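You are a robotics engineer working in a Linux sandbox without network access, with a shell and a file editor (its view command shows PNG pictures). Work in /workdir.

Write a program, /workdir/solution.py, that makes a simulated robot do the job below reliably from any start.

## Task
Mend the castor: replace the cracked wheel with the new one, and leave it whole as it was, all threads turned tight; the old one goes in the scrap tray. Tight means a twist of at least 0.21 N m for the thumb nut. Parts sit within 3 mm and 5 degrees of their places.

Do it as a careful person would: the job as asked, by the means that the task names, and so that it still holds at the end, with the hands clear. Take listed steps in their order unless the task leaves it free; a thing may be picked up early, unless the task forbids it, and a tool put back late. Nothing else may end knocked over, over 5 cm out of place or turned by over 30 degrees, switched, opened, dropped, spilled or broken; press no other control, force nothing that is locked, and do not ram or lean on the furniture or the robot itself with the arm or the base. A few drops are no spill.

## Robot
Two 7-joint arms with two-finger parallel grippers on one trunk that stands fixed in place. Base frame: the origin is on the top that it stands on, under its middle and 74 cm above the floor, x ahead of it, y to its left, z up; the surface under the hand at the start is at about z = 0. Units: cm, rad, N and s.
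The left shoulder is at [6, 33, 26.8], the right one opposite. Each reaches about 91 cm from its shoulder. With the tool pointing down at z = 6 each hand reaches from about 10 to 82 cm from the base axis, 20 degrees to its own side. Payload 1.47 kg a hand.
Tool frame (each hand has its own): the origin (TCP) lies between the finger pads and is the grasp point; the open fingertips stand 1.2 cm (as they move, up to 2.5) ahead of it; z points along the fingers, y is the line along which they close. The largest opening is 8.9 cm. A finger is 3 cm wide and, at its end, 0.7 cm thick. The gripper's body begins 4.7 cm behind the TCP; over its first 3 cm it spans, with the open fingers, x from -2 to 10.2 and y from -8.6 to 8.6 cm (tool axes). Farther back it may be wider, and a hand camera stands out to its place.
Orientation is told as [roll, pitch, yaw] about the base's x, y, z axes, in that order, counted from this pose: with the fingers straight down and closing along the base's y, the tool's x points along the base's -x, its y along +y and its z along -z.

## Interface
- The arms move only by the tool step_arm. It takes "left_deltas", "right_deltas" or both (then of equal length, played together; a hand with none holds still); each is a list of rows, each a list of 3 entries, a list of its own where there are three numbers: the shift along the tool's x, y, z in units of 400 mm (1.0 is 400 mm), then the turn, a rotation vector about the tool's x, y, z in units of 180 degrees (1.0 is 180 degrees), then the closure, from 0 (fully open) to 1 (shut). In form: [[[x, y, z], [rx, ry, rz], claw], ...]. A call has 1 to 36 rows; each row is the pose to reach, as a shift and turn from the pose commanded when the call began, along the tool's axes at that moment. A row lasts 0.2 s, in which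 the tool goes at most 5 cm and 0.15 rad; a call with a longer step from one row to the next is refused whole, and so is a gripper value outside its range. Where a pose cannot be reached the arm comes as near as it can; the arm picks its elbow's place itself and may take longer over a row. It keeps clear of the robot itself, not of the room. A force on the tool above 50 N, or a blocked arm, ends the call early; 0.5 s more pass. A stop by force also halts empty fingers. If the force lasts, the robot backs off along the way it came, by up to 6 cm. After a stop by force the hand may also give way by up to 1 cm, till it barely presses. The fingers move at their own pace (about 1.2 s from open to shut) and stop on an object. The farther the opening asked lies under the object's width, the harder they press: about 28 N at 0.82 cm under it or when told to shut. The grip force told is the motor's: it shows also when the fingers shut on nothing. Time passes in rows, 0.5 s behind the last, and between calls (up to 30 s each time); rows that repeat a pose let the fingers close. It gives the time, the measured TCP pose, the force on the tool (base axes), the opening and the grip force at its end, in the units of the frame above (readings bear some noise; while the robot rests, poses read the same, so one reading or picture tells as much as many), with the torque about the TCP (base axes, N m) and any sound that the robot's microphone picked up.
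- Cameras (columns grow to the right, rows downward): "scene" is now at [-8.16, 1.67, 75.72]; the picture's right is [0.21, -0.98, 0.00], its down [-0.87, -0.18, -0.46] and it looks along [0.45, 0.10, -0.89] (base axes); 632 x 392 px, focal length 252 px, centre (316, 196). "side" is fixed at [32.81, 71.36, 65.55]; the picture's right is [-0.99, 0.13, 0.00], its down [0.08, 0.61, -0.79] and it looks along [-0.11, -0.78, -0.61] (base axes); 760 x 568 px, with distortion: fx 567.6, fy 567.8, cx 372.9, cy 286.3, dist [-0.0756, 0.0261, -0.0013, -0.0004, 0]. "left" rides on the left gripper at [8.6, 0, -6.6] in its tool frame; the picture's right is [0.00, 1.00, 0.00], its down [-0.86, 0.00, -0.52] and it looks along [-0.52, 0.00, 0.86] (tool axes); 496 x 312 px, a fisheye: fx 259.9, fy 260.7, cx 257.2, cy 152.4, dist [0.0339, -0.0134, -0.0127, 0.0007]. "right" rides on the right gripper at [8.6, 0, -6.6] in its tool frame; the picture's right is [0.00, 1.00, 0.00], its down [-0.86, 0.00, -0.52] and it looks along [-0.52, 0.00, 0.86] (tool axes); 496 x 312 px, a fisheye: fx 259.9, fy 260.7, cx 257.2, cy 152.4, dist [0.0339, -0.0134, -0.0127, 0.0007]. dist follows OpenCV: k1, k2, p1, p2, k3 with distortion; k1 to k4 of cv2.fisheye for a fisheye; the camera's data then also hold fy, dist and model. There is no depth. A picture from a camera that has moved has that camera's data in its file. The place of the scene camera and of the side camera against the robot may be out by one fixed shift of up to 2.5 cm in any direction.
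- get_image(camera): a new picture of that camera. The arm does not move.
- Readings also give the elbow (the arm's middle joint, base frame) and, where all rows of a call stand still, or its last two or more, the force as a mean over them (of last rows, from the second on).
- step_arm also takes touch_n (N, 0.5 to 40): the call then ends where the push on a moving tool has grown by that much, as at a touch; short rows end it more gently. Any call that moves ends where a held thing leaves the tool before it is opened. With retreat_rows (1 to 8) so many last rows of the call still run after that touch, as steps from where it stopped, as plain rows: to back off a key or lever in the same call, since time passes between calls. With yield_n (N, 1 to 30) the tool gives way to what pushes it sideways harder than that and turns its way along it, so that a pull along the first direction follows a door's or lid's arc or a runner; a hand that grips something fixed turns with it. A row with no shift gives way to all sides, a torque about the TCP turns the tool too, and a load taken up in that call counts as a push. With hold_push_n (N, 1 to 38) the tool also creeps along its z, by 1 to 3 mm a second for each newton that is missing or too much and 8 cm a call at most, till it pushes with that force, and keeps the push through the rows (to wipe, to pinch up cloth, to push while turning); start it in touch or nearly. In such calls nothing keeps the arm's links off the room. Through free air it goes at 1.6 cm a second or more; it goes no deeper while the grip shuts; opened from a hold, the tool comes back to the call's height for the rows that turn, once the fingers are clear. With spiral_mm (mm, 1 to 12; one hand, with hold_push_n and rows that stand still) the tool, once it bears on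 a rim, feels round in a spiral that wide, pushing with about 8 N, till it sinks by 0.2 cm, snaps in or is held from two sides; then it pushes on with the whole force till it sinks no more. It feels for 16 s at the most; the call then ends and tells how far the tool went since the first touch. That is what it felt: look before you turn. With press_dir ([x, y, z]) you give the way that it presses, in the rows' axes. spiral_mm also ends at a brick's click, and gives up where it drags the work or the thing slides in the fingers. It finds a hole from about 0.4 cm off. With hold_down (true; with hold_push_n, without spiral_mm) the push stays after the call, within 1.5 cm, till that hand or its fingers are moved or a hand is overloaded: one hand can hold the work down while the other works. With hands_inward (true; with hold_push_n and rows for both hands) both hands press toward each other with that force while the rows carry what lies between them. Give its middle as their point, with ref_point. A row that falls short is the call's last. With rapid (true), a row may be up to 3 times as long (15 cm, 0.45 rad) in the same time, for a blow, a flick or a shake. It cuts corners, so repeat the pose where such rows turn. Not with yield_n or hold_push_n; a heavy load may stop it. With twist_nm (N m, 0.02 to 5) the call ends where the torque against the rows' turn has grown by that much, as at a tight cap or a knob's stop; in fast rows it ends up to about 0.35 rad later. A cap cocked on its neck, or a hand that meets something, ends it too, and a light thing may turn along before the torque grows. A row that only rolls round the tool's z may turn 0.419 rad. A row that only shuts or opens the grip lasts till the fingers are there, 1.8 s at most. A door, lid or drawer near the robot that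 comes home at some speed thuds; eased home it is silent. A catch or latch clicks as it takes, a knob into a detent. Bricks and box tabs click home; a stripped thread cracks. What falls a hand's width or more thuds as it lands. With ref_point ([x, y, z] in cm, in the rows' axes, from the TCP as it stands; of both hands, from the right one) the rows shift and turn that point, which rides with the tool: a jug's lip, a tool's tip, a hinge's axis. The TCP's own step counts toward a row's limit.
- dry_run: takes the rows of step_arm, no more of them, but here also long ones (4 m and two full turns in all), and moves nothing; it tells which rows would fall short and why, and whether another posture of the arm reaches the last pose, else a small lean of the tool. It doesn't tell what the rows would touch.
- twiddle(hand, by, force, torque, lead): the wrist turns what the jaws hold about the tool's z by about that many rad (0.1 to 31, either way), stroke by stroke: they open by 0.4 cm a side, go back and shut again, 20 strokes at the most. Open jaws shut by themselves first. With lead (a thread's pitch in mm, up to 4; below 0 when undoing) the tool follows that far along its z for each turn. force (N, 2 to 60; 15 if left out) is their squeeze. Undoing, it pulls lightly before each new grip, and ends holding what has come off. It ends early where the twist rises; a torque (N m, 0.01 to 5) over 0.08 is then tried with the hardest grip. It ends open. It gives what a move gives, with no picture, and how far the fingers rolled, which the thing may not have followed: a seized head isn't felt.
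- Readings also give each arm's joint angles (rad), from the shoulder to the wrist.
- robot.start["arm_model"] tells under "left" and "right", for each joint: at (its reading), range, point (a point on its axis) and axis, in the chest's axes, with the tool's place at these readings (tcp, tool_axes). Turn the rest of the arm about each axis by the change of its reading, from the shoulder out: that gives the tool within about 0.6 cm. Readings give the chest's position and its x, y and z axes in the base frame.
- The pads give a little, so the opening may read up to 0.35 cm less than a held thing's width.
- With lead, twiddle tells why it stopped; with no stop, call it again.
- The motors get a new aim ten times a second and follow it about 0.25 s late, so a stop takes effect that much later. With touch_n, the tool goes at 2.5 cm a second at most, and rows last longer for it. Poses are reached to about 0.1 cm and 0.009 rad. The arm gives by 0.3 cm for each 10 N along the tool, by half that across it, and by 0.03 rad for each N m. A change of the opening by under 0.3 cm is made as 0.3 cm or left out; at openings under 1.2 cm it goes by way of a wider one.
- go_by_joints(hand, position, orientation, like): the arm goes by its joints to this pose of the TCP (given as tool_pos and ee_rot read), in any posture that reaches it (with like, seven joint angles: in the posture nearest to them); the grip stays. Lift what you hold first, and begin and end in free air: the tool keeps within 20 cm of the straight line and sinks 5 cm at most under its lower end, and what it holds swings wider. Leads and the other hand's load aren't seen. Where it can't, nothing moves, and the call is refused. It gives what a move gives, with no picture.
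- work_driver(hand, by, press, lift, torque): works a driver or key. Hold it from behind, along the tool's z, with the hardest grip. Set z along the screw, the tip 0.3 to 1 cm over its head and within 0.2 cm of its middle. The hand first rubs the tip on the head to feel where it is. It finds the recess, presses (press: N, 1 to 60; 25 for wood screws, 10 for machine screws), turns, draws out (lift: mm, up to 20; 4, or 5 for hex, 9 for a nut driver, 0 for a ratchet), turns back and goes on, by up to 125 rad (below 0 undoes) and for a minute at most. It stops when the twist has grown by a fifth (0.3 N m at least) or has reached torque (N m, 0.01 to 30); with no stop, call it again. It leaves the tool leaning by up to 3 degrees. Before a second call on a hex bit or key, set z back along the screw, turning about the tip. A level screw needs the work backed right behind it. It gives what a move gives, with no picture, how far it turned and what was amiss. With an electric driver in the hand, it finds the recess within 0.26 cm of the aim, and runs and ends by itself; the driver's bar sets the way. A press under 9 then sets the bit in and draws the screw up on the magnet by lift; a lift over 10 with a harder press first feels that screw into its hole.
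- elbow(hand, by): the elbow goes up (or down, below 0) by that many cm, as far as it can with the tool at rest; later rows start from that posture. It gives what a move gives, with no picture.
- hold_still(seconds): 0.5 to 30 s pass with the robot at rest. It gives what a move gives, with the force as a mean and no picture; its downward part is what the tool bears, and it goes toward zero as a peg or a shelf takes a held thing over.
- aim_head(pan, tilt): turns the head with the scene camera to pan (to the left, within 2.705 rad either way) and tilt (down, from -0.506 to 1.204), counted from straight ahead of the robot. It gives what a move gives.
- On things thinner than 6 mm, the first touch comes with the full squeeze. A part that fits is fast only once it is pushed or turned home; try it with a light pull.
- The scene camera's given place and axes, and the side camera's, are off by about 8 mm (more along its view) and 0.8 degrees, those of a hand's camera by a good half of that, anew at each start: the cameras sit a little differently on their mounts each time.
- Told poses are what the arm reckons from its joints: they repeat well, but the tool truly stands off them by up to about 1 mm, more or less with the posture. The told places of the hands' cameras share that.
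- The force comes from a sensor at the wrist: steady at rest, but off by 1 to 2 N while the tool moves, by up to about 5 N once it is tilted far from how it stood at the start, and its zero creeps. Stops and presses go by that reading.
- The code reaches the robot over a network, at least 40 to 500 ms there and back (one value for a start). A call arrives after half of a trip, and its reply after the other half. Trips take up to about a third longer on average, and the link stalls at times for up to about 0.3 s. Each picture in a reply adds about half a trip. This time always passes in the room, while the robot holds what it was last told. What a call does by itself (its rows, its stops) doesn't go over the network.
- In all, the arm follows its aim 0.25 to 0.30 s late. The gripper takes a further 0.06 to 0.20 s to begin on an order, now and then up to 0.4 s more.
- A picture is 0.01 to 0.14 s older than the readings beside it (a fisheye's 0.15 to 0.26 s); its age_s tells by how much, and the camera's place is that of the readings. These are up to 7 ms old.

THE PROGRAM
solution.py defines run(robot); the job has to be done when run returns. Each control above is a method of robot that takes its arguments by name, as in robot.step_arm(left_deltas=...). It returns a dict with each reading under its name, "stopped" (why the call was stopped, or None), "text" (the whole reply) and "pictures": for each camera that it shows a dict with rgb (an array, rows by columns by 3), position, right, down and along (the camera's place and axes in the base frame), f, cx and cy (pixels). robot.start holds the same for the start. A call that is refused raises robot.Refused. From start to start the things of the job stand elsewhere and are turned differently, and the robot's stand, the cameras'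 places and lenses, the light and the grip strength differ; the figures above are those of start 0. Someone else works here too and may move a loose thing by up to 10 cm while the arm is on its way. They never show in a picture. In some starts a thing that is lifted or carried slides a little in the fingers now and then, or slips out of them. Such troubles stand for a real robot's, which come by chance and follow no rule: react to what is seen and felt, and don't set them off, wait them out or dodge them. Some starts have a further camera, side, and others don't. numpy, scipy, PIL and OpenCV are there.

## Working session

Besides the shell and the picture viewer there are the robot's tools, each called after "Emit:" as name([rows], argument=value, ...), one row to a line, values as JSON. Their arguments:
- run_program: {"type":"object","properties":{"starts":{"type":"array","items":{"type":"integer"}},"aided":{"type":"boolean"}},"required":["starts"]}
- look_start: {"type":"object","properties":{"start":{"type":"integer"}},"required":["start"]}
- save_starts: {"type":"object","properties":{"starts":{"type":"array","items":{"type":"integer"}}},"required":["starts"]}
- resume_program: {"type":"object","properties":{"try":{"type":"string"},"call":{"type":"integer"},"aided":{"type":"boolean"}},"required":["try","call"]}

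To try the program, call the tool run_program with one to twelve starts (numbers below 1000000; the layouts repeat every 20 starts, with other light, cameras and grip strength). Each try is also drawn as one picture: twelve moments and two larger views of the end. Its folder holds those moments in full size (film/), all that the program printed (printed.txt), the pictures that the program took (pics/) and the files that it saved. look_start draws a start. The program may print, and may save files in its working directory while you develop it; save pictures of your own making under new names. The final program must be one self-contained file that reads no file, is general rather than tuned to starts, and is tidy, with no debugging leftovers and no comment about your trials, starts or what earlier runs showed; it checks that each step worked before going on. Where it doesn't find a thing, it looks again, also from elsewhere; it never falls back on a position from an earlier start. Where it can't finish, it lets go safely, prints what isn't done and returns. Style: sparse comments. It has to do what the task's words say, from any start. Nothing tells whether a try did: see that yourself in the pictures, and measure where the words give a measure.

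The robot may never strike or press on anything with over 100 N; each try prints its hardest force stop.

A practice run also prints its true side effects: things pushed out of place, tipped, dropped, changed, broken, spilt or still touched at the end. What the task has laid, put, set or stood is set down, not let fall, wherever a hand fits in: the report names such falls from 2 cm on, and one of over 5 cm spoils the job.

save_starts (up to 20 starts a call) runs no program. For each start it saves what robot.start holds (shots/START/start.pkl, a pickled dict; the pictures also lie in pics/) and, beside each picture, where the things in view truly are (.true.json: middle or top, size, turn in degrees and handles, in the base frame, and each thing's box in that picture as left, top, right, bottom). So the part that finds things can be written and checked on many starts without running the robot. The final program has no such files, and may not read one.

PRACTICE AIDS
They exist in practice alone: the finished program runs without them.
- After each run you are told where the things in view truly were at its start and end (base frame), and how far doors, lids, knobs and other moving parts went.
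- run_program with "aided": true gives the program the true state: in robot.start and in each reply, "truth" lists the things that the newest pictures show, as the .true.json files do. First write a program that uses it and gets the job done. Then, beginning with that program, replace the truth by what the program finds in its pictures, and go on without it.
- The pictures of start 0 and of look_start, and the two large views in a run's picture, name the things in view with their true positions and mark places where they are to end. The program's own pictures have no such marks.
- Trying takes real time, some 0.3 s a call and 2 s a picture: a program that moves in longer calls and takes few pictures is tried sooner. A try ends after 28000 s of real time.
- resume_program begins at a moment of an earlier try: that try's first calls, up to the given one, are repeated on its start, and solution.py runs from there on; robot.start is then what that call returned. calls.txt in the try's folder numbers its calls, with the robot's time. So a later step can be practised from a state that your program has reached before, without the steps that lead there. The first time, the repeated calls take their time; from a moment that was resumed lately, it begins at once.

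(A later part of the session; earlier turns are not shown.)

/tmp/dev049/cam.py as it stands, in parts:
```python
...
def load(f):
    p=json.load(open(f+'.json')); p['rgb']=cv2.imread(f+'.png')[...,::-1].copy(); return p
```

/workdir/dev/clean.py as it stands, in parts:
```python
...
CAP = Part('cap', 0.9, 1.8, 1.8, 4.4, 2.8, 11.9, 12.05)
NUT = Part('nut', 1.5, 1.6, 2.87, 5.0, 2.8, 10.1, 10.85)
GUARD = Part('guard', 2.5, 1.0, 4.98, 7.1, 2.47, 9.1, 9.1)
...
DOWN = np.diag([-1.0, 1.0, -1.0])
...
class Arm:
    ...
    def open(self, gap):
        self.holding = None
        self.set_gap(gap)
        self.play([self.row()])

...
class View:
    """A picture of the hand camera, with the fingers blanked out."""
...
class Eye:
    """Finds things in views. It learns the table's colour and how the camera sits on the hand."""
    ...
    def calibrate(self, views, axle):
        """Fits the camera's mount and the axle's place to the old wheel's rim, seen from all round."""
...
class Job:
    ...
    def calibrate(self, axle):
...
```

View /workdir/runs/054_start279/film.png

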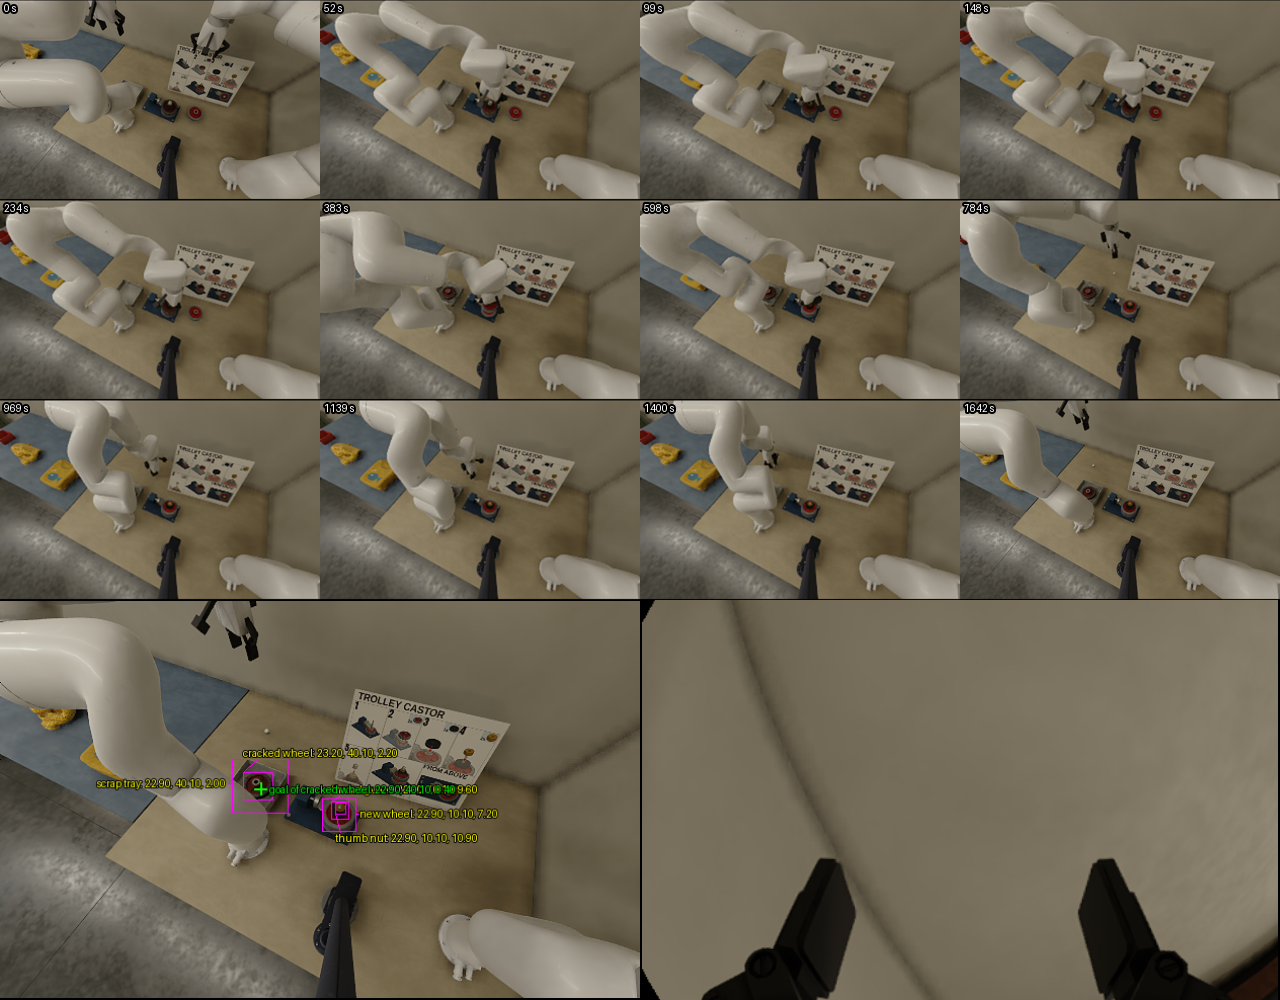

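```bash
cd /workdir; cat /tmp/sheet.py; n=$(grep -n "^# fit cap" runs/054_start279/log.txt | cut -d: -f1); tail -n +$n runs/054_start279/log.txt | grep "inspect\| pic " | cut -c1-100 | awk '/inspect/{printf "\n%s  ", $0; next}{printf "%s/%s ", $1, $3}' | cut -c1-170 | head -60; ls runs/054_start279/pics | head -3; ls /tmp/*.py | head -80
```

```text
import sys,glob,cv2,numpy as np,os
def sheet(run, calls):
    fs=sorted(glob.glob(f'runs/{run}/pics/*_left.png'))[1:]
    cs=[int(l.split()[0]) for l in open(f'runs/{run}/calls.txt') if 'get_image' in l]
    assert len(fs)==len(cs),(len(fs),len(cs))
    ims=[]
    for c in calls:
        im=cv2.imread(fs[cs.index(c)]); im=cv2.resize(im,(397,250))
        cv2.putText(im,f'{run[9:]} #{c}',(4,16),0,0.55,(0,255,255),2)
        ims.append(im)
    return ims
rows=[]
rows+=sheet('037_start100',[304,374,377,386])
rows+=sheet('037_start201',[227,239,258,279])
rows+=sheet('037_start605',[159,162,175,196])
rows+=sheet('037_start1109',[57,81,106,115])
cv2.imwrite('/tmp/s1.png',np.vstack([np.hstack(rows[i:i+4]) for i in range(0,len(rows),4)]))
rows=[]
rows+=sheet('037_start706',[211,217,233,245])
rows+=sheet('037_start706',[261,286,298,322])
rows+=sheet('037_start706',[404,416,428,446])
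rows+=sheet('037_start908',[150,162,182,194])
rows+=sheet('037_start908',[242,245,258,282])
cv2.imwrite('/tmp/s2.png',np.vstack([np.hstack(rows[i:i+4]) for i in range(0,len(rows),4)]))
[292]/15 [299]/16 [302]/17 [305]/18 [308]/19 [315]/20 [319]/21 [322]/22 [325]/23 [328]/24 [331]/25 [334]/26 [337]/27 [340]/28 
###### inspect cap [41.13 30.55]  [343]/29 [346]/30 [349]/31 [352]/32 
####### inspect cap [46. 32.]  [367]/33 [370]/34 [373]/35 [376]/36 [380]/37 [383]/38 [386]/39 [389]/40 [392]/41 [395]/42 [398]/43 [401]/44 
###### inspect cap [46.08 32.03]  [404]/45 [407]/46 [410]/47 [413]/48 
####### inspect cap [46. 32.]  [428]/49 [431]/50 [434]/51 [437]/52 
======= inspect -> ([46.3  32.15],[ 0.5   0.5  -0.71])  
####### inspect cap [46. 32.]  [452]/53 [455]/54 [458]/55 [461]/56 [465]/57 [468]/58 [471]/59 [474]/60 [477]/61 [480]/62 [483]/63 [486]/64 
###### inspect cap [45.56 32.21]  [489]/65 [492]/66 [495]/67 [498]/68 
####### inspect cap [46. 32.]  [513]/69 [516]/70 [519]/71 [522]/72 [526]/73 [529]/74 [532]/75 [535]/76 [538]/77 [541]/78 [544]/79 [547]/80 
###### inspect cap [46.08 32.02]  [550]/81 [553]/82 [556]/83 [559]/84 
====== inspect -> ([46.91 31.14],[-0.71  0.71  0.  ])  [573]/85 [576]/86 [579]/87 [582]/88 [585]/89 [588]/90 [591]/91 [594]/92 
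###### inspect cap [43.23 33.51]  [597]/93 [600]/94 [603]/95 [606]/96 
====== inspect -> ([43.22 33.42],[-0.97  0.26  0.  ])  
####### inspect cap [46. 32.]  [621]/97 [624]/98 [627]/99 [630]/100 
======= inspect -> ([46.36 31.69],[-0.71  0.71  0.  ])  
####### inspect cap [46. 32.]  [645]/101 [648]/102 [651]/103 [654]/104 
======= inspect -> ([45.91 32.06],[1. 0. 0.])  
####### inspect cap [49. 50.]  [670]/105 [673]/106 [676]/107 [679]/108 [683]/109 [686]/110 [689]/111 [692]/112 [695]/113 [698]/114 [701]/115 [704]/116 
###### inspect cap [49.44 50.28]  [711]/117 [714]/118 [717]/119 [720]/120 
####### inspect cap [46. 50.]  [735]/121 [738]/122 [741]/123 [750]/124 
======= inspect -> ([46.24 50.27],[ 0.18  0.68 -0.71])  
####### inspect cap [46. 50.]  [765]/125 [768]/126 [771]/127 [774]/128 [778]/129 [781]/130 [784]/131 [787]/132 [790]/133 [793]/134 [796]/135 [799]/136 
###### inspect cap [45.58 50.06]  [802]/137 [805]/138 [808]/139 [817]/140 
####### inspect cap [46. 50.]  [832]/141 [835]/142 [838]/143 [841]/144 [845]/145 [848]/146 [851]/147 [854]/148 [857]/149 [860]/150 [863]/151 [866]/152 
###### inspect cap [46.04 50.13]  [869]/153 [872]/154 [875]/155 [878]/156 
====== inspect -> ([46.11 50.02],[-0. -0. -1.])  
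####### inspect cap [46. 50.]  [893]/157 [896]/158 [899]/159 [902]/160 
000_left.json
000_left.png
000_right.json
/tmp/d1.py
/tmp/e.py
/tmp/e1.py
/tmp/e2.py
/tmp/e3.py
/tmp/e4.py
/tmp/ed.py
/tmp/final037.py
/tmp/final049.py
/tmp/g1.py
/tmp/lint.py
/tmp/m.py
/tmp/park.py
/tmp/park2.py
/tmp/r1.py
/tmp/sheet.py
/tmp/spots.py
/tmp/t1.py
/tmp/t2.py
/tmp/t3.py
/tmp/t4.py
/tmp/t5.py
/tmp/t6.py
/tmp/t7.py
/tmp/v.py
/tmp/v1.py
/tmp/w1.py
/tmp/w2.py
/tmp/w3.py
/tmp/w4.py
/tmp/w5.py
/tmp/w6.py
/tmp/w7.py
/tmp/w8.py
```

```bash
cd /workdir; cat dev/base.py | head -70; cat > /tmp/c279.py <<'EOF'
import glob, cv2, numpy as np
fs=sorted(glob.glob('runs/054_start279/pics/*_left.png'))[1:]
rows=[]
for a in (29,33,45,49,53,81,93,97):
    rows.append(np.hstack([cv2.resize(cv2.imread(fs[k])[90:250,170:350],None,fx=1.5,fy=1.5,interpolation=cv2.INTER_CUBIC) for k in range(a,a+4)]))
im=np.hstack([np.vstack(rows[:4]),np.vstack(rows[4:])])
cv2.imwrite('/tmp/s1.png',im); print(im.shape)
cv2.imwrite('/tmp/s2.png',np.vstack([np.hstack([cv2.imread(fs[k]) for k in (a,a+1)]) for a in (29,31)]))
EOF
python3 /tmp/c279.py
```

```text
import numpy as np, cv2, pickle
from scipy.spatial.transform import Rotation as Rot

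DOWN = np.diag([-1.0, 1.0, -1.0])

def rpy(roll=0.0, pitch=0.0, yaw=0.0):
    return Rot.from_euler('xyz', [roll, pitch, yaw]).as_matrix() @ DOWN

class Hand:
    def __init__(self, robot, side, reading):
        self.robot, self.side, self.r = robot, side, reading
        self.claw = max(0.0, min(1.0, 1 - self.gap / 8.9)) if self.r[side + '_finger_force'] < 3 else 1.0
    @property
    def pos(self): return np.array(self.r[self.side + '_tool_pos'], float)
    @property
    def rot(self): return rpy(*self.r[self.side + '_ee_rot'])
    @property
    def gap(self): return self.r[self.side + '_finger_gap']
    @property
    def force(self): return np.array(self.r[self.side + '_contact_force'], float)
    def show(self, tag=''):
        r, s = self.r, self.side
        print(f"{tag:14s} t={r['clock']:.1f} p={r[s+'_tool_pos']} r={r[s+'_ee_rot']} F={r[s+'_contact_force']} M={r[s+'_moment']} gap={r[s+'_finger_gap']} gf={r[s+'_finger_force']} j7={r[s+'_joint angles'][6]} stop={bool(r['stopped'])}")
        extra = [l for l in r['text'].split('\n') if not l.startswith(('left_', 'right_', 'clock', 'chest', 'head pan', 'right joints allow', 'left joints allow'))]
        if extra: print('      >>', ' | '.join(extra))
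    def rows(self, rows, **kw):
        self.r = self.robot.step_arm(**{self.side + '_deltas': rows}, **kw)
        return self.r
    def move(self, pos=None, rot=None, claw=None, step=4.0, turn=0.13, hold=0, **kw):
        if claw is not None: self.claw = claw
        pos = self.pos if pos is None else np.array(pos, float)
        rot = self.rot if rot is None else rot
        while True:
            d = self.rot.T @ (pos - self.pos)
            w = Rot.from_matrix(self.rot.T @ rot).as_rotvec()
            n = int(max(1, np.ceil(np.linalg.norm(d) / step), np.ceil(np.linalg.norm(w) / turn)))
            m = min(n, 36 - hold)
            rows = [[list(d * k / n / 40), list(w * k / n / np.pi), self.claw] for k in range(1, m + 1)]
            rows += [rows[-1]] * hold
            self.rows(rows, **kw)
            if m == n or self.r['stopped']: return self.r
    def grip(self, claw, hold=0):
        self.claw = claw
        return self.rows([[[0, 0, 0], [0, 0, 0], claw]] * (1 + hold))
    def pic(self, cam=None):
        r = self.robot.get_image(camera=cam or self.side)
        return r['pictures'][cam or self.side]
    def truth(self, cam=None, names=('axle cap', 'thumb nut', 'thread guard', 'cracked wheel', 'new wheel')):
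        r = self.robot.get_image(camera=cam or self.side)
        for t in r.get('truth') or []:
            if t['name'] in names: print('      T', t['name'], t['centre'], t['yaw'], t['tilt'])
        return r

def fk(model, q, chest=np.array([0, 0, 26.8])):
    M, t, pts = np.eye(3), np.zeros(3), []
    for p, a, q0, qi in zip(model['point'], model['axis'], model['at'], q):
        p, a = np.array(p), np.array(a) / np.linalg.norm(a)
        pts.append(M @ p + t + chest)
        S = Rot.from_rotvec(a * (qi - q0)).as_matrix()
        t = t + M @ (p - S @ p); M = M @ S
    return M @ np.array(model['tcp']) + t + chest, M @ np.array(model['tool_axes']).T, np.array(pts)

def angles(R):
    return [float(a) for a in Rot.from_matrix(R @ DOWN).as_euler('xyz')]
(960, 2160, 3)
```

View /tmp/s2.png

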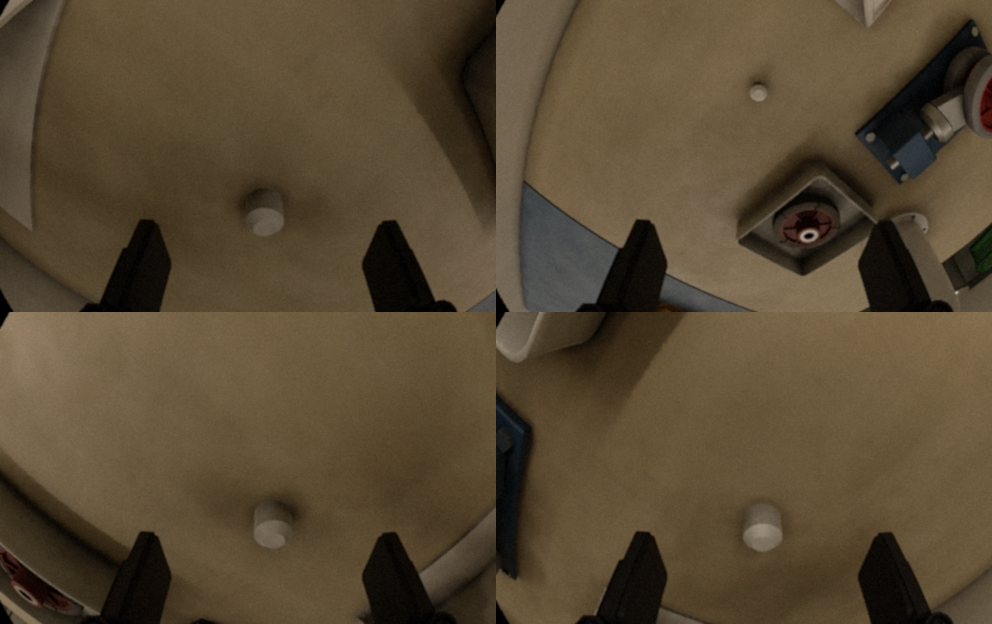

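View /tmp/s1.png

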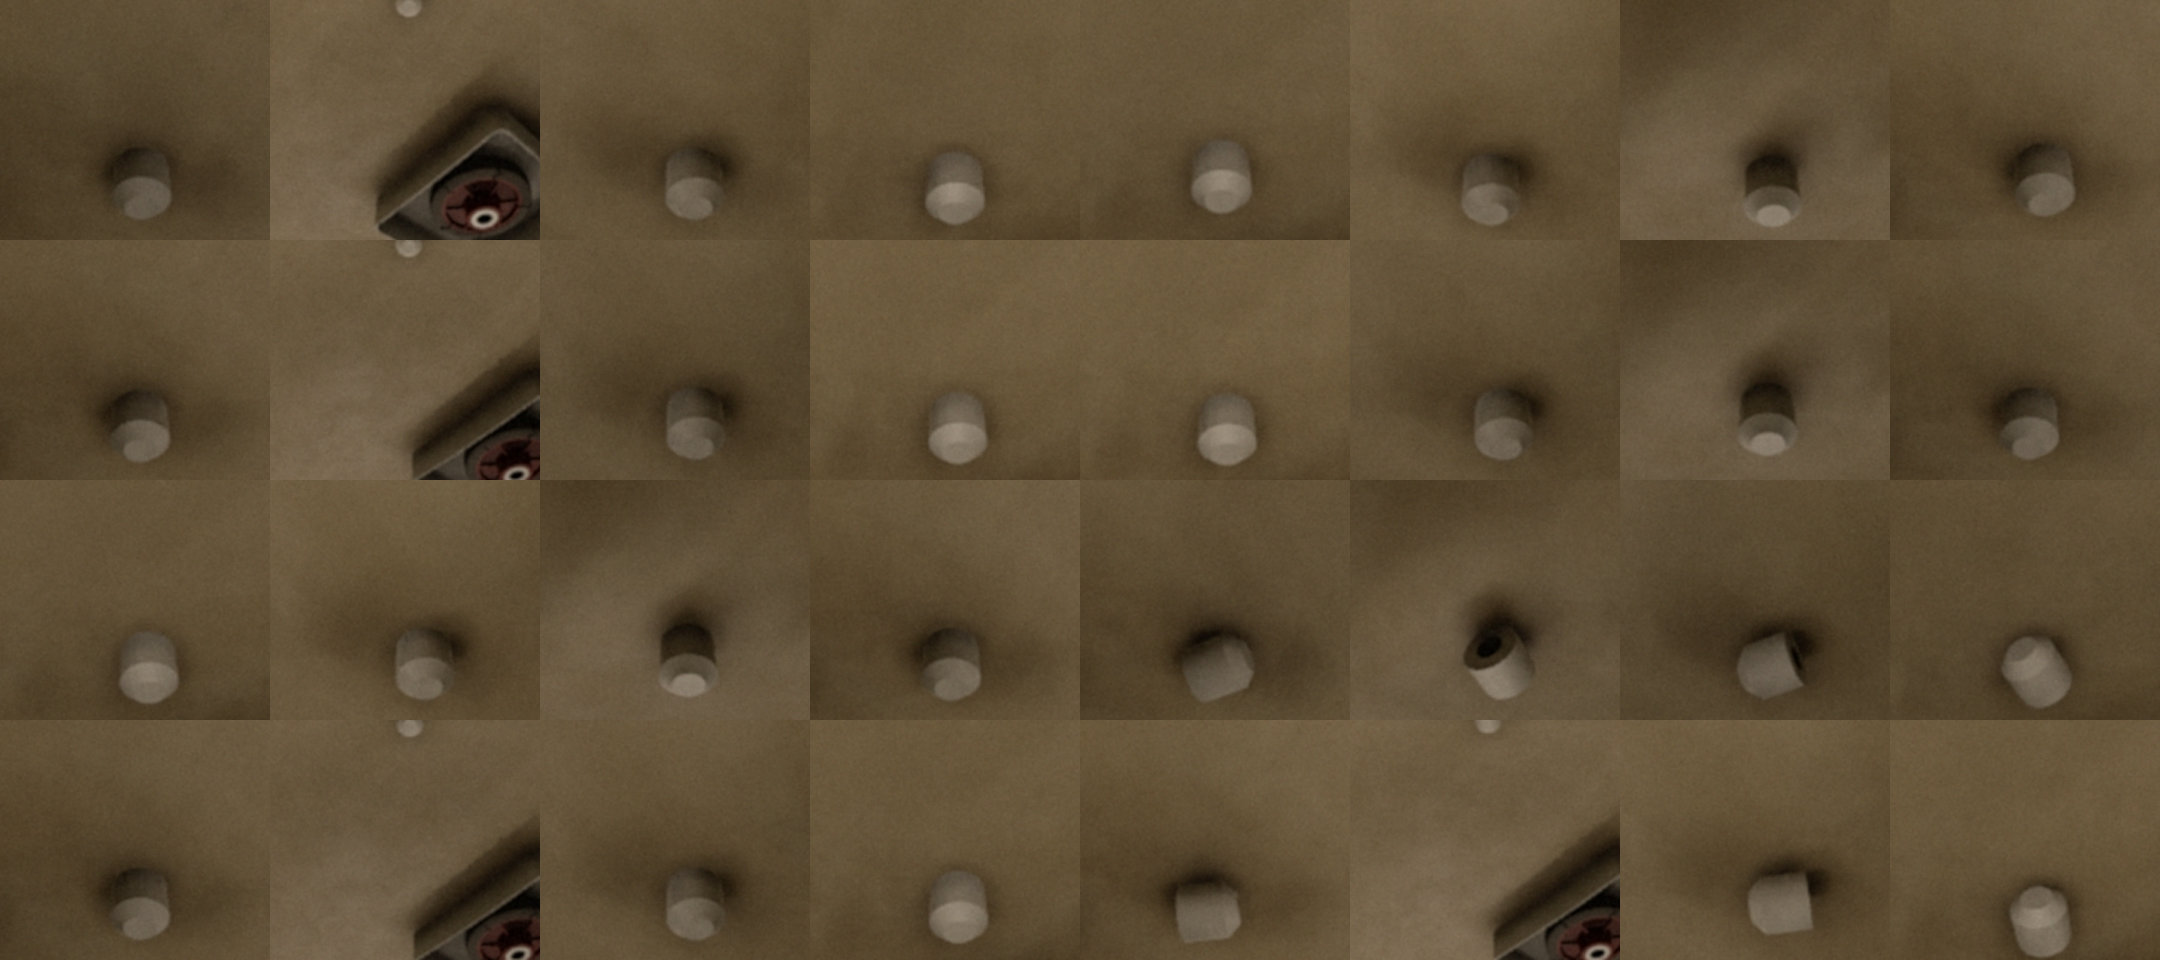

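```bash
cd /workdir; grep -l "find_pose" /tmp/*.py dev/*.py; for f in $(grep -l "find_pose" /tmp/[a-w][0-9]*.py | grep -v final); do echo "--- $f"; cat $f | head -50; done; grep -c "^#* inspect" runs/*/log.txt | grep -v ":0" | tr '\n' ' '
```

```text
/tmp/final037.py
/tmp/final049.py
/tmp/w7.py
dev/clean.py
dev/job.py
dev/vision.py
--- /tmp/w7.py
__name__='x'; exec(open('/tmp/w6.py').read())
K=[(r,e,n,np.array(t['centre']),t['tilt']) for r,e,b,f,n,t in pickle.load(open('/tmp/wheels.pkl','rb')) if t['centre'][2]>0]
S,V,eye,ax=setup('029_start16'); K.append(('16',eye,V[27:31],np.array((14.1,16.4,5)),90))
S,V,eye,ax=setup('029_start10'); P=np.array((0.8,7.2,4.9)); near=[i for i,s in enumerate(S) if i>14 and np.linalg.norm(np.array(s['pos'][:2])-P[:2])<14]; print([(i,S[i]['pos']) for i in near]); K.append(('10',eye,[V[i] for i in near[:4]],P,90))
src=open('/workdir/dev/vision.py').read(); import textwrap
fn=textwrap.dedent(src[src.index('    def wheel_fits'):src.index('    def find_wheel')])
for lo,hi in ((0.1,0.5),(0.05,0.3),(0.0,0.2)):
    exec(fn.replace('0.1, 0.5',f'{lo}, {hi}')); print(lo,hi); rng=np.random.default_rng(0)
    for r,e,n,P,t in K:
        for v in n: v.layers={}
        type(e).wheel_fits=wheel_fits; Eye.wheel_fits=wheel_fits
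        for k in range(2):
            c,a,s=e.find_wheel(n,np.r_[P[:2]+rng.normal(0,1.2,2),2.2]); print('  ',r[-2:],t,(c-P).round(1),f'{np.degrees(np.arccos(a[2])):.0f} {np.degrees(np.arctan2(a[1],a[0])):.0f} {s:.2f}',end=' |')
        print()
print('guards')
for run, part, eye, b, far, near, t, slip in cases('019'):
    if part is GUARD and t:
        P=np.array(t['centre']); p,a,s=eye.find_pose(near,GUARD,P[:2]+[0.5,-0.4]); print(run,t['tilt'],(p-P[:2]).round(2),a,round(s,2),'empty',round(eye.find_pose(near,GUARD,P[:2]+[0,6])[2],2))
S,V,eye,ax=setup('029_start18'); print(eye.find_pose(V[16:18],GUARD,np.array([30.8,7.3])),eye.find_pose(V[15:19],GUARD,np.array([30.8,7.3])))
runs/020_start1/log.txt:7 runs/020_start12/log.txt:10 runs/020_start2/log.txt:5 runs/020_start5/log.txt:8 runs/024_start14/log.txt:15 runs/024_start18/log.txt:16 runs/024_start2/log.txt:12 runs/024_start7/log.txt:8 runs/026_start9/log.txt:9 runs/027_start20/log.txt:1 runs/027_start27/log.txt:1 runs/027_start28/log.txt:1 runs/027_start30/log.txt:1 runs/027_start31/log.txt:1 runs/027_start39/log.txt:1 runs/029_start2/log.txt:1 runs/030_start0/log.txt:1 runs/030_start11/log.txt:2 runs/030_start14/log.txt:1 runs/030_start17/log.txt:1 runs/030_start3/log.txt:5 runs/030_start7/log.txt:2 runs/030_start8/log.txt:3 runs/031_start0/log.txt:1 runs/031_start12/log.txt:1 runs/031_start14/log.txt:1 runs/031_start15/log.txt:1 runs/031_start17/log.txt:5 runs/031_start19/log.txt:1 runs/031_start4/log.txt:3 runs/031_start5/log.txt:1 runs/031_start7/log.txt:1 runs/031_start9/log.txt:9 runs/032_start12/log.txt:1 runs/032_start15/log.txt:1 runs/032_start17/log.txt:1 runs/032_start3/log.txt:1 runs/032_start7/log.txt:1 runs/032_start9/log.txt:1 runs/033_start51/log.txt:4 runs/034_start52/log.txt:1 runs/034_start61/log.txt:7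 runs/035_start1004/log.txt:2 runs/035_start4007/log.txt:1 runs/036_start1004/log.txt:2 runs/036_start12/log.txt:2 runs/036_start18/log.txt:2 runs/036_start61/log.txt:3 runs/038_start201/log.txt:5 runs/039_start65/log.txt:2 runs/039_start68/log.txt:3 runs/039_start69/log.txt:5 runs/039_start73/log.txt:1 runs/039_start75/log.txt:8 runs/040_start80/log.txt:1 runs/040_start81/log.txt:3 runs/040_start87/log.txt:2 runs/043_start91/log.txt:1 runs/043_start93/log.txt:1 runs/043_start94/log.txt:1 runs/043_start99/log.txt:1 runs/044_start125/log.txt:1 runs/048_start222/log.txt:1 runs/048_start227/log.txt:2 runs/048_start231/log.txt:1 runs/053_start248/log.txt:1 runs/053_start259/log.txt:1 runs/054_start255/log.txt:1 runs/054_start258/log.txt:5 runs/054_start279/log.txt:19 runs/054_start299/log.txt:1 
```

```bash
cd /workdir; grep -l "def setup" /tmp/*.py dev/*.py; f=$(grep -l "def setup" /tmp/*.py dev/*.py | head -1); cat $f | head -60; python3 - <<'EOF'
import pickle
S=pickle.load(open('/workdir/runs/031_start9/shots.pkl','rb')); print(S[20]['truth'][:2]); print(S[20].keys())
EOF
nproc
```

```text
/tmp/w6.py
exec(open('/workdir/dev/drops.py').read())
def setup(run):
    S,V=load(run); T={}
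    for s in S[:6][::-1]: T.update(s['T'])
    eye=Eye(V[:4]); ax,mf=eye.calibrate(V[4:10],np.array(T['cracked wheel']['centre'][:2]))
    return S,V,eye,ax
if __name__=='__main__':
  ims=[]
  for run,P,name in (('029_start16',(14.1,16.4,5),'w'),('029_start13',(52.8,-2.2,2.3),'w'),('029_start18',(31,7.8,2.5),'g')):
    S,V,eye,ax=setup(run); P=np.array(P)
    near=[i for i,s in enumerate(S) if i>14 and np.linalg.norm(np.array(s['pos'][:2])-P[:2])<(3.5 if name=='w' else 1.2)][:4]
    print(run,[(i,S[i]['pos']) for i in near],[(t['name'],t['centre'],t['tilt']) for t in S[near[0]]['truth'] if 'tilt' in t and np.linalg.norm(t['centre']-P)<4])
    if name=='w':
        c,a,s=eye.find_wheel([V[i] for i in near],P+[1,1,-2]); print((c-P).round(2),a,s)
    ims+=[crop(eye,V[i],P,9 if name=='w' else 5,220) for i in near]+[np.zeros((220,220,3),np.uint8)]*(4-len(near))
  sheet(ims,4)
[{'name': 'new wheel', 'centre': [29.8, -26.0, 1.8], 'size': [10.0, 10.0, 3.6], 'yaw': 66.0, 'tilt': 0, 'foot_top_z': [0.0, 3.6]}, {'name': 'thread guard', 'centre': [32.9, -4.9, 9.6], 'size': [5.0, 5.0, 1.0], 'yaw': -90.0, 'tilt': 0, 'foot_top_z': [9.1, 10.1]}]
dict_keys(['call', 'pic', 'truth', 'pos', 'rot', 'gap'])
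2
```

```bash
cd /workdir; cat dev/drops.py; grep -n "def load" -A14 dev/*.py | head -40; grep -n "def crop" -A12 dev/*.py /tmp/*.py | head -30; grep -m3 -A14 "^#* inspect" runs/020_start1/log.txt | cut -c1-140 | head -30
```

```text
exec(open('/workdir/dev/off.py').read()); exec(open('/workdir/dev/job.py').read())
import os
def cases(runs='019'):
    for d in sorted(glob.glob(f'/workdir/runs/{runs}_start*')):
        if not os.path.exists(d+'/drops.pkl'): continue
        run=os.path.basename(d); S,V=load(run); T={}
        for s in S[:6][::-1]: T.update(s['T'])
        eye=Eye(V[:4]); ax,mf=eye.calibrate(V[4:10],np.array(T['cracked wheel']['centre'][:2]))
        tr,turn,_=eye.find_tray(V[:4],(38,0),55); b=Bench(eye,V[:4],ax,np.array(T['new wheel']['centre'][:2]),tr,turn)
        for c in pickle.load(open(d+'/drops.pkl','rb')):
            part=[p for p in LOOKS if p.name==c['part']][0]; i,j,k=c['shots']
            b.fitted={p for p in LOOKS if p.name in c['fitted']}
            yield run,part,eye,b,V[i:j],V[j:k],c['truth'],c['slip']
def crop(eye,v,P,half=2.6,n=110):
    uv=v.pixels(np.array(P,float),eye.mount); s=half*260/np.linalg.norm(P-v.origin)
    M=np.array([[2*s/n,0,uv[0]-s],[0,2*s/n,uv[1]-s]])
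    return cv2.warpAffine(v.picture['rgb'][...,::-1].copy(),M,(n,n),flags=cv2.INTER_CUBIC|cv2.WARP_INVERSE_MAP)
dev/cam.py:23:def load(f):
dev/cam.py-24-    p=json.load(open(f+'.json')); p['rgb']=cv2.imread(f+'.png')[...,::-1].copy(); return p
--
dev/off.py:4:def load(run):
dev/off.py-5-    S=pickle.load(open(f'/workdir/runs/{run}/shots.pkl','rb'))
dev/off.py-6-    fs=[f for f in sorted(glob.glob(f'/workdir/runs/{run}/pics/*_left.png'),key=lambda f:int(f.split('/')[-1].split('_')[0])) if not f.endswith('/000_left.png')]
dev/off.py-7-    fs=fs[len(fs)-len(S):]; V=[]
dev/off.py-8-    for s,f in zip(S,fs):
dev/off.py-9-        s['pic']['rgb']=cv2.imread(f)[...,::-1].copy(); s['file']=f
dev/off.py-10-        V.append(View(s['pic'],np.array(s['pos']),Rotation.from_euler('xyz',s['rot']).as_matrix()@DOWN,s['gap']))
dev/off.py-11-        s['T']={t['name']:t for t in s['truth']}
dev/off.py-12-    return S,V
dev/off.py-13-def sheet(ims,cols,out='/tmp/a.png',s=1):
dev/off.py-14-    ims=[(i if i.ndim==3 else np.dstack([i]*3)) for i in ims]
dev/off.py-15-    while len(ims)%cols: ims.append(np.zeros_like(ims[0]))
dev/off.py-16-    cv2.imwrite(out,cv2.resize(np.vstack([np.hstack(ims[r:r+cols]) for r in range(0,len(ims),cols)]),None,fx=s,fy=s,interpolation=cv2.INTER_NEAREST if s>=2 else cv2.INTER_LINEAR))
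dev/drops.py:14:def crop(eye,v,P,half=2.6,n=110):
dev/drops.py-15-    uv=v.pixels(np.array(P,float),eye.mount); s=half*260/np.linalg.norm(P-v.origin)
dev/drops.py-16-    M=np.array([[2*s/n,0,uv[0]-s],[0,2*s/n,uv[1]-s]])
dev/drops.py-17-    return cv2.warpAffine(v.picture['rgb'][...,::-1].copy(),M,(n,n),flags=cv2.INTER_CUBIC|cv2.WARP_INVERSE_MAP)
# inspect cap [52. 17.]
## views_round [52. 17.] 5.00 -0.30
  [47] dry every row is in reach
  [48] t=84 n=10 p=[52.01, 17.02, 4.92] r=[0.004, -0.298, 0.45] F=[0.3, 0.9, 0.6] Mz=-0.03 gap=8.84 j7=-1.824  
  [49] pic 10 
  [50] dry every row is in reach
  [51] t=90 n=20 p=[51.94, 16.93, 25.56] r=[-0.005, -0.3, 2.014] F=[0.3, -0.6, -0.7] Mz=0.0 gap=8.84 j7=-0.695  
  [52] pic 11 
  [53] dry every row is in reach
  [54] t=94 n=15 p=[51.94, 17.06, 4.99] r=[-0.003, -0.304, -2.679] F=[-0.1, -1.0, -0.4] Mz=-0.04 gap=8.84 j7=0.443  
  [55] pic 12 
  [56] dry every row is in reach
  [57] t=98 n=14 p=[52.04, 16.98, 5.01] r=[0.0, -0.302, -1.121] F=[-0.3, 0.5, 1.0] Mz=0.01 gap=8.84 j7=1.623  
  [58] pic 13 
== views_round -> (view,view,view,view)
--
# inspect cap [52. 17.]
## views_round [52. 17.] 5.00 -0.30
  [69] dry left hand would fall short: row 21, 22, 23, 24, 25, 26 (row 21: joint 7 at its end (1 is at the shoulder); short by 0.1 cm and 0.
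  [70] dry every row is in reach
  [71] t=129 n=20 p=[51.97, 16.93, 25.49] r=[-0.005, -0.299, 2.016] F=[0.2, -0.8, -0.5] Mz=0.0 gap=8.89 j7=-0.663  
  [72] pic 14 
  [73] dry every row is in reach
  [74] t=134 n=15 p=[51.92, 17.06, 5.02] r=[-0.003, -0.302, -2.683] F=[-0.3, -0.9, -0.3] Mz=-0.02 gap=8.89 j7=0.478  
  [75] pic 15 
  [76] dry every row is in reach
  [77] t=138 n=14 p=[52.0, 16.98, 5.03] r=[-0.007, -0.304, -1.113] F=[-0.2, 0.6, 1.0] Mz=0.0 gap=8.89 j7=1.669  
  [78] pic 16 
== views_round -> (view,view,view)
## sweep (view,view,view) cap [52. 17.] 5 0.08 (-0.30,0.00,0.30)
```

```bash
cd /workdir; head -3 dev/off.py; cat > /tmp/ds.py <<'EOF'
exec(open('/workdir/dev/drops.py').read())
import re
NAMES={'cap':(CAP,'axle cap'),'nut':(NUT,'thumb nut'),'guard':(GUARD,'thread guard')}
def build():
    out=[]
    for f in sorted(glob.glob('/workdir/runs/*/log.txt')):
        L=open(f).read().split('\n'); run=f.split('/')[-2]
        idx=[i for i,l in enumerate(L) if re.match(r'#+ inspect',l)]
        if not idx: continue
        cal=[l for l in L if re.match(r'#+ calibrate',l)]
        if not cal: print('no cal',run); continue
        try: S,V=load(run)
        except Exception as e: print(run,e); continue
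        k=L.index(cal[0]); pics=[int(m.group(1)) for l in L[k:] if (m:=re.search(r'\] pic (\d+)',l))][:6]
        eye=Eye(V[:4]); ax,mf=eye.calibrate([V[p] for p in pics],np.array([float(x) for x in re.search(r'\[(.*)\]',cal[0]).group(1).split()]))
        if mf>0.6: print('bad cal',run,mf); continue
        for i in idx:
            m=re.match(r'#+ inspect (\w+) \[(.*?)\]',L[i]); place=np.array([float(x) for x in m.group(2).split()]); ps=[]
            for l in L[i+1:]:
                if re.match(r'=+ views_round',l) or l.startswith('!'): break
                if (mm:=re.search(r'\] pic (\d+)',l)): ps.append(int(mm.group(1)))
            if len(ps)<2: continue
            T=None
            for p in ps: T=S[p]['T'].get(NAMES[m.group(1)][1],T)
            out.append(dict(run=run,part=m.group(1),place=place,mount=eye.mount,table=eye.table,shots=[{k:S[p][k] for k in ('pic','pos','rot','gap')} for p in ps],truth=T,pics=ps))
    pickle.dump(out,open('/tmp/inspects.pkl','wb')); print(len(out))
def unpack(c):
    eye=Eye.__new__(Eye); eye.mount,eye.table=c['mount'],c['table']
    V=[View(s['pic'],np.array(s['pos']),Rotation.from_euler('xyz',s['rot']).as_matrix()@DOWN,s['gap']) for s in c['shots']]
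    return eye,V,NAMES[c['part']][0]
if __name__=='__main__': build()
EOF
time python3 /tmp/ds.py
```

```text
import pickle,glob,sys,time,json
for _f in ('head','motion','vision','bench'): exec(open(f'/workdir/dev/{_f}.py').read())
np.set_printoptions(precision=2,suppress=True,linewidth=200)
231
real	0m48.550s
user	0m42.963s
sys	0m1.753s
```

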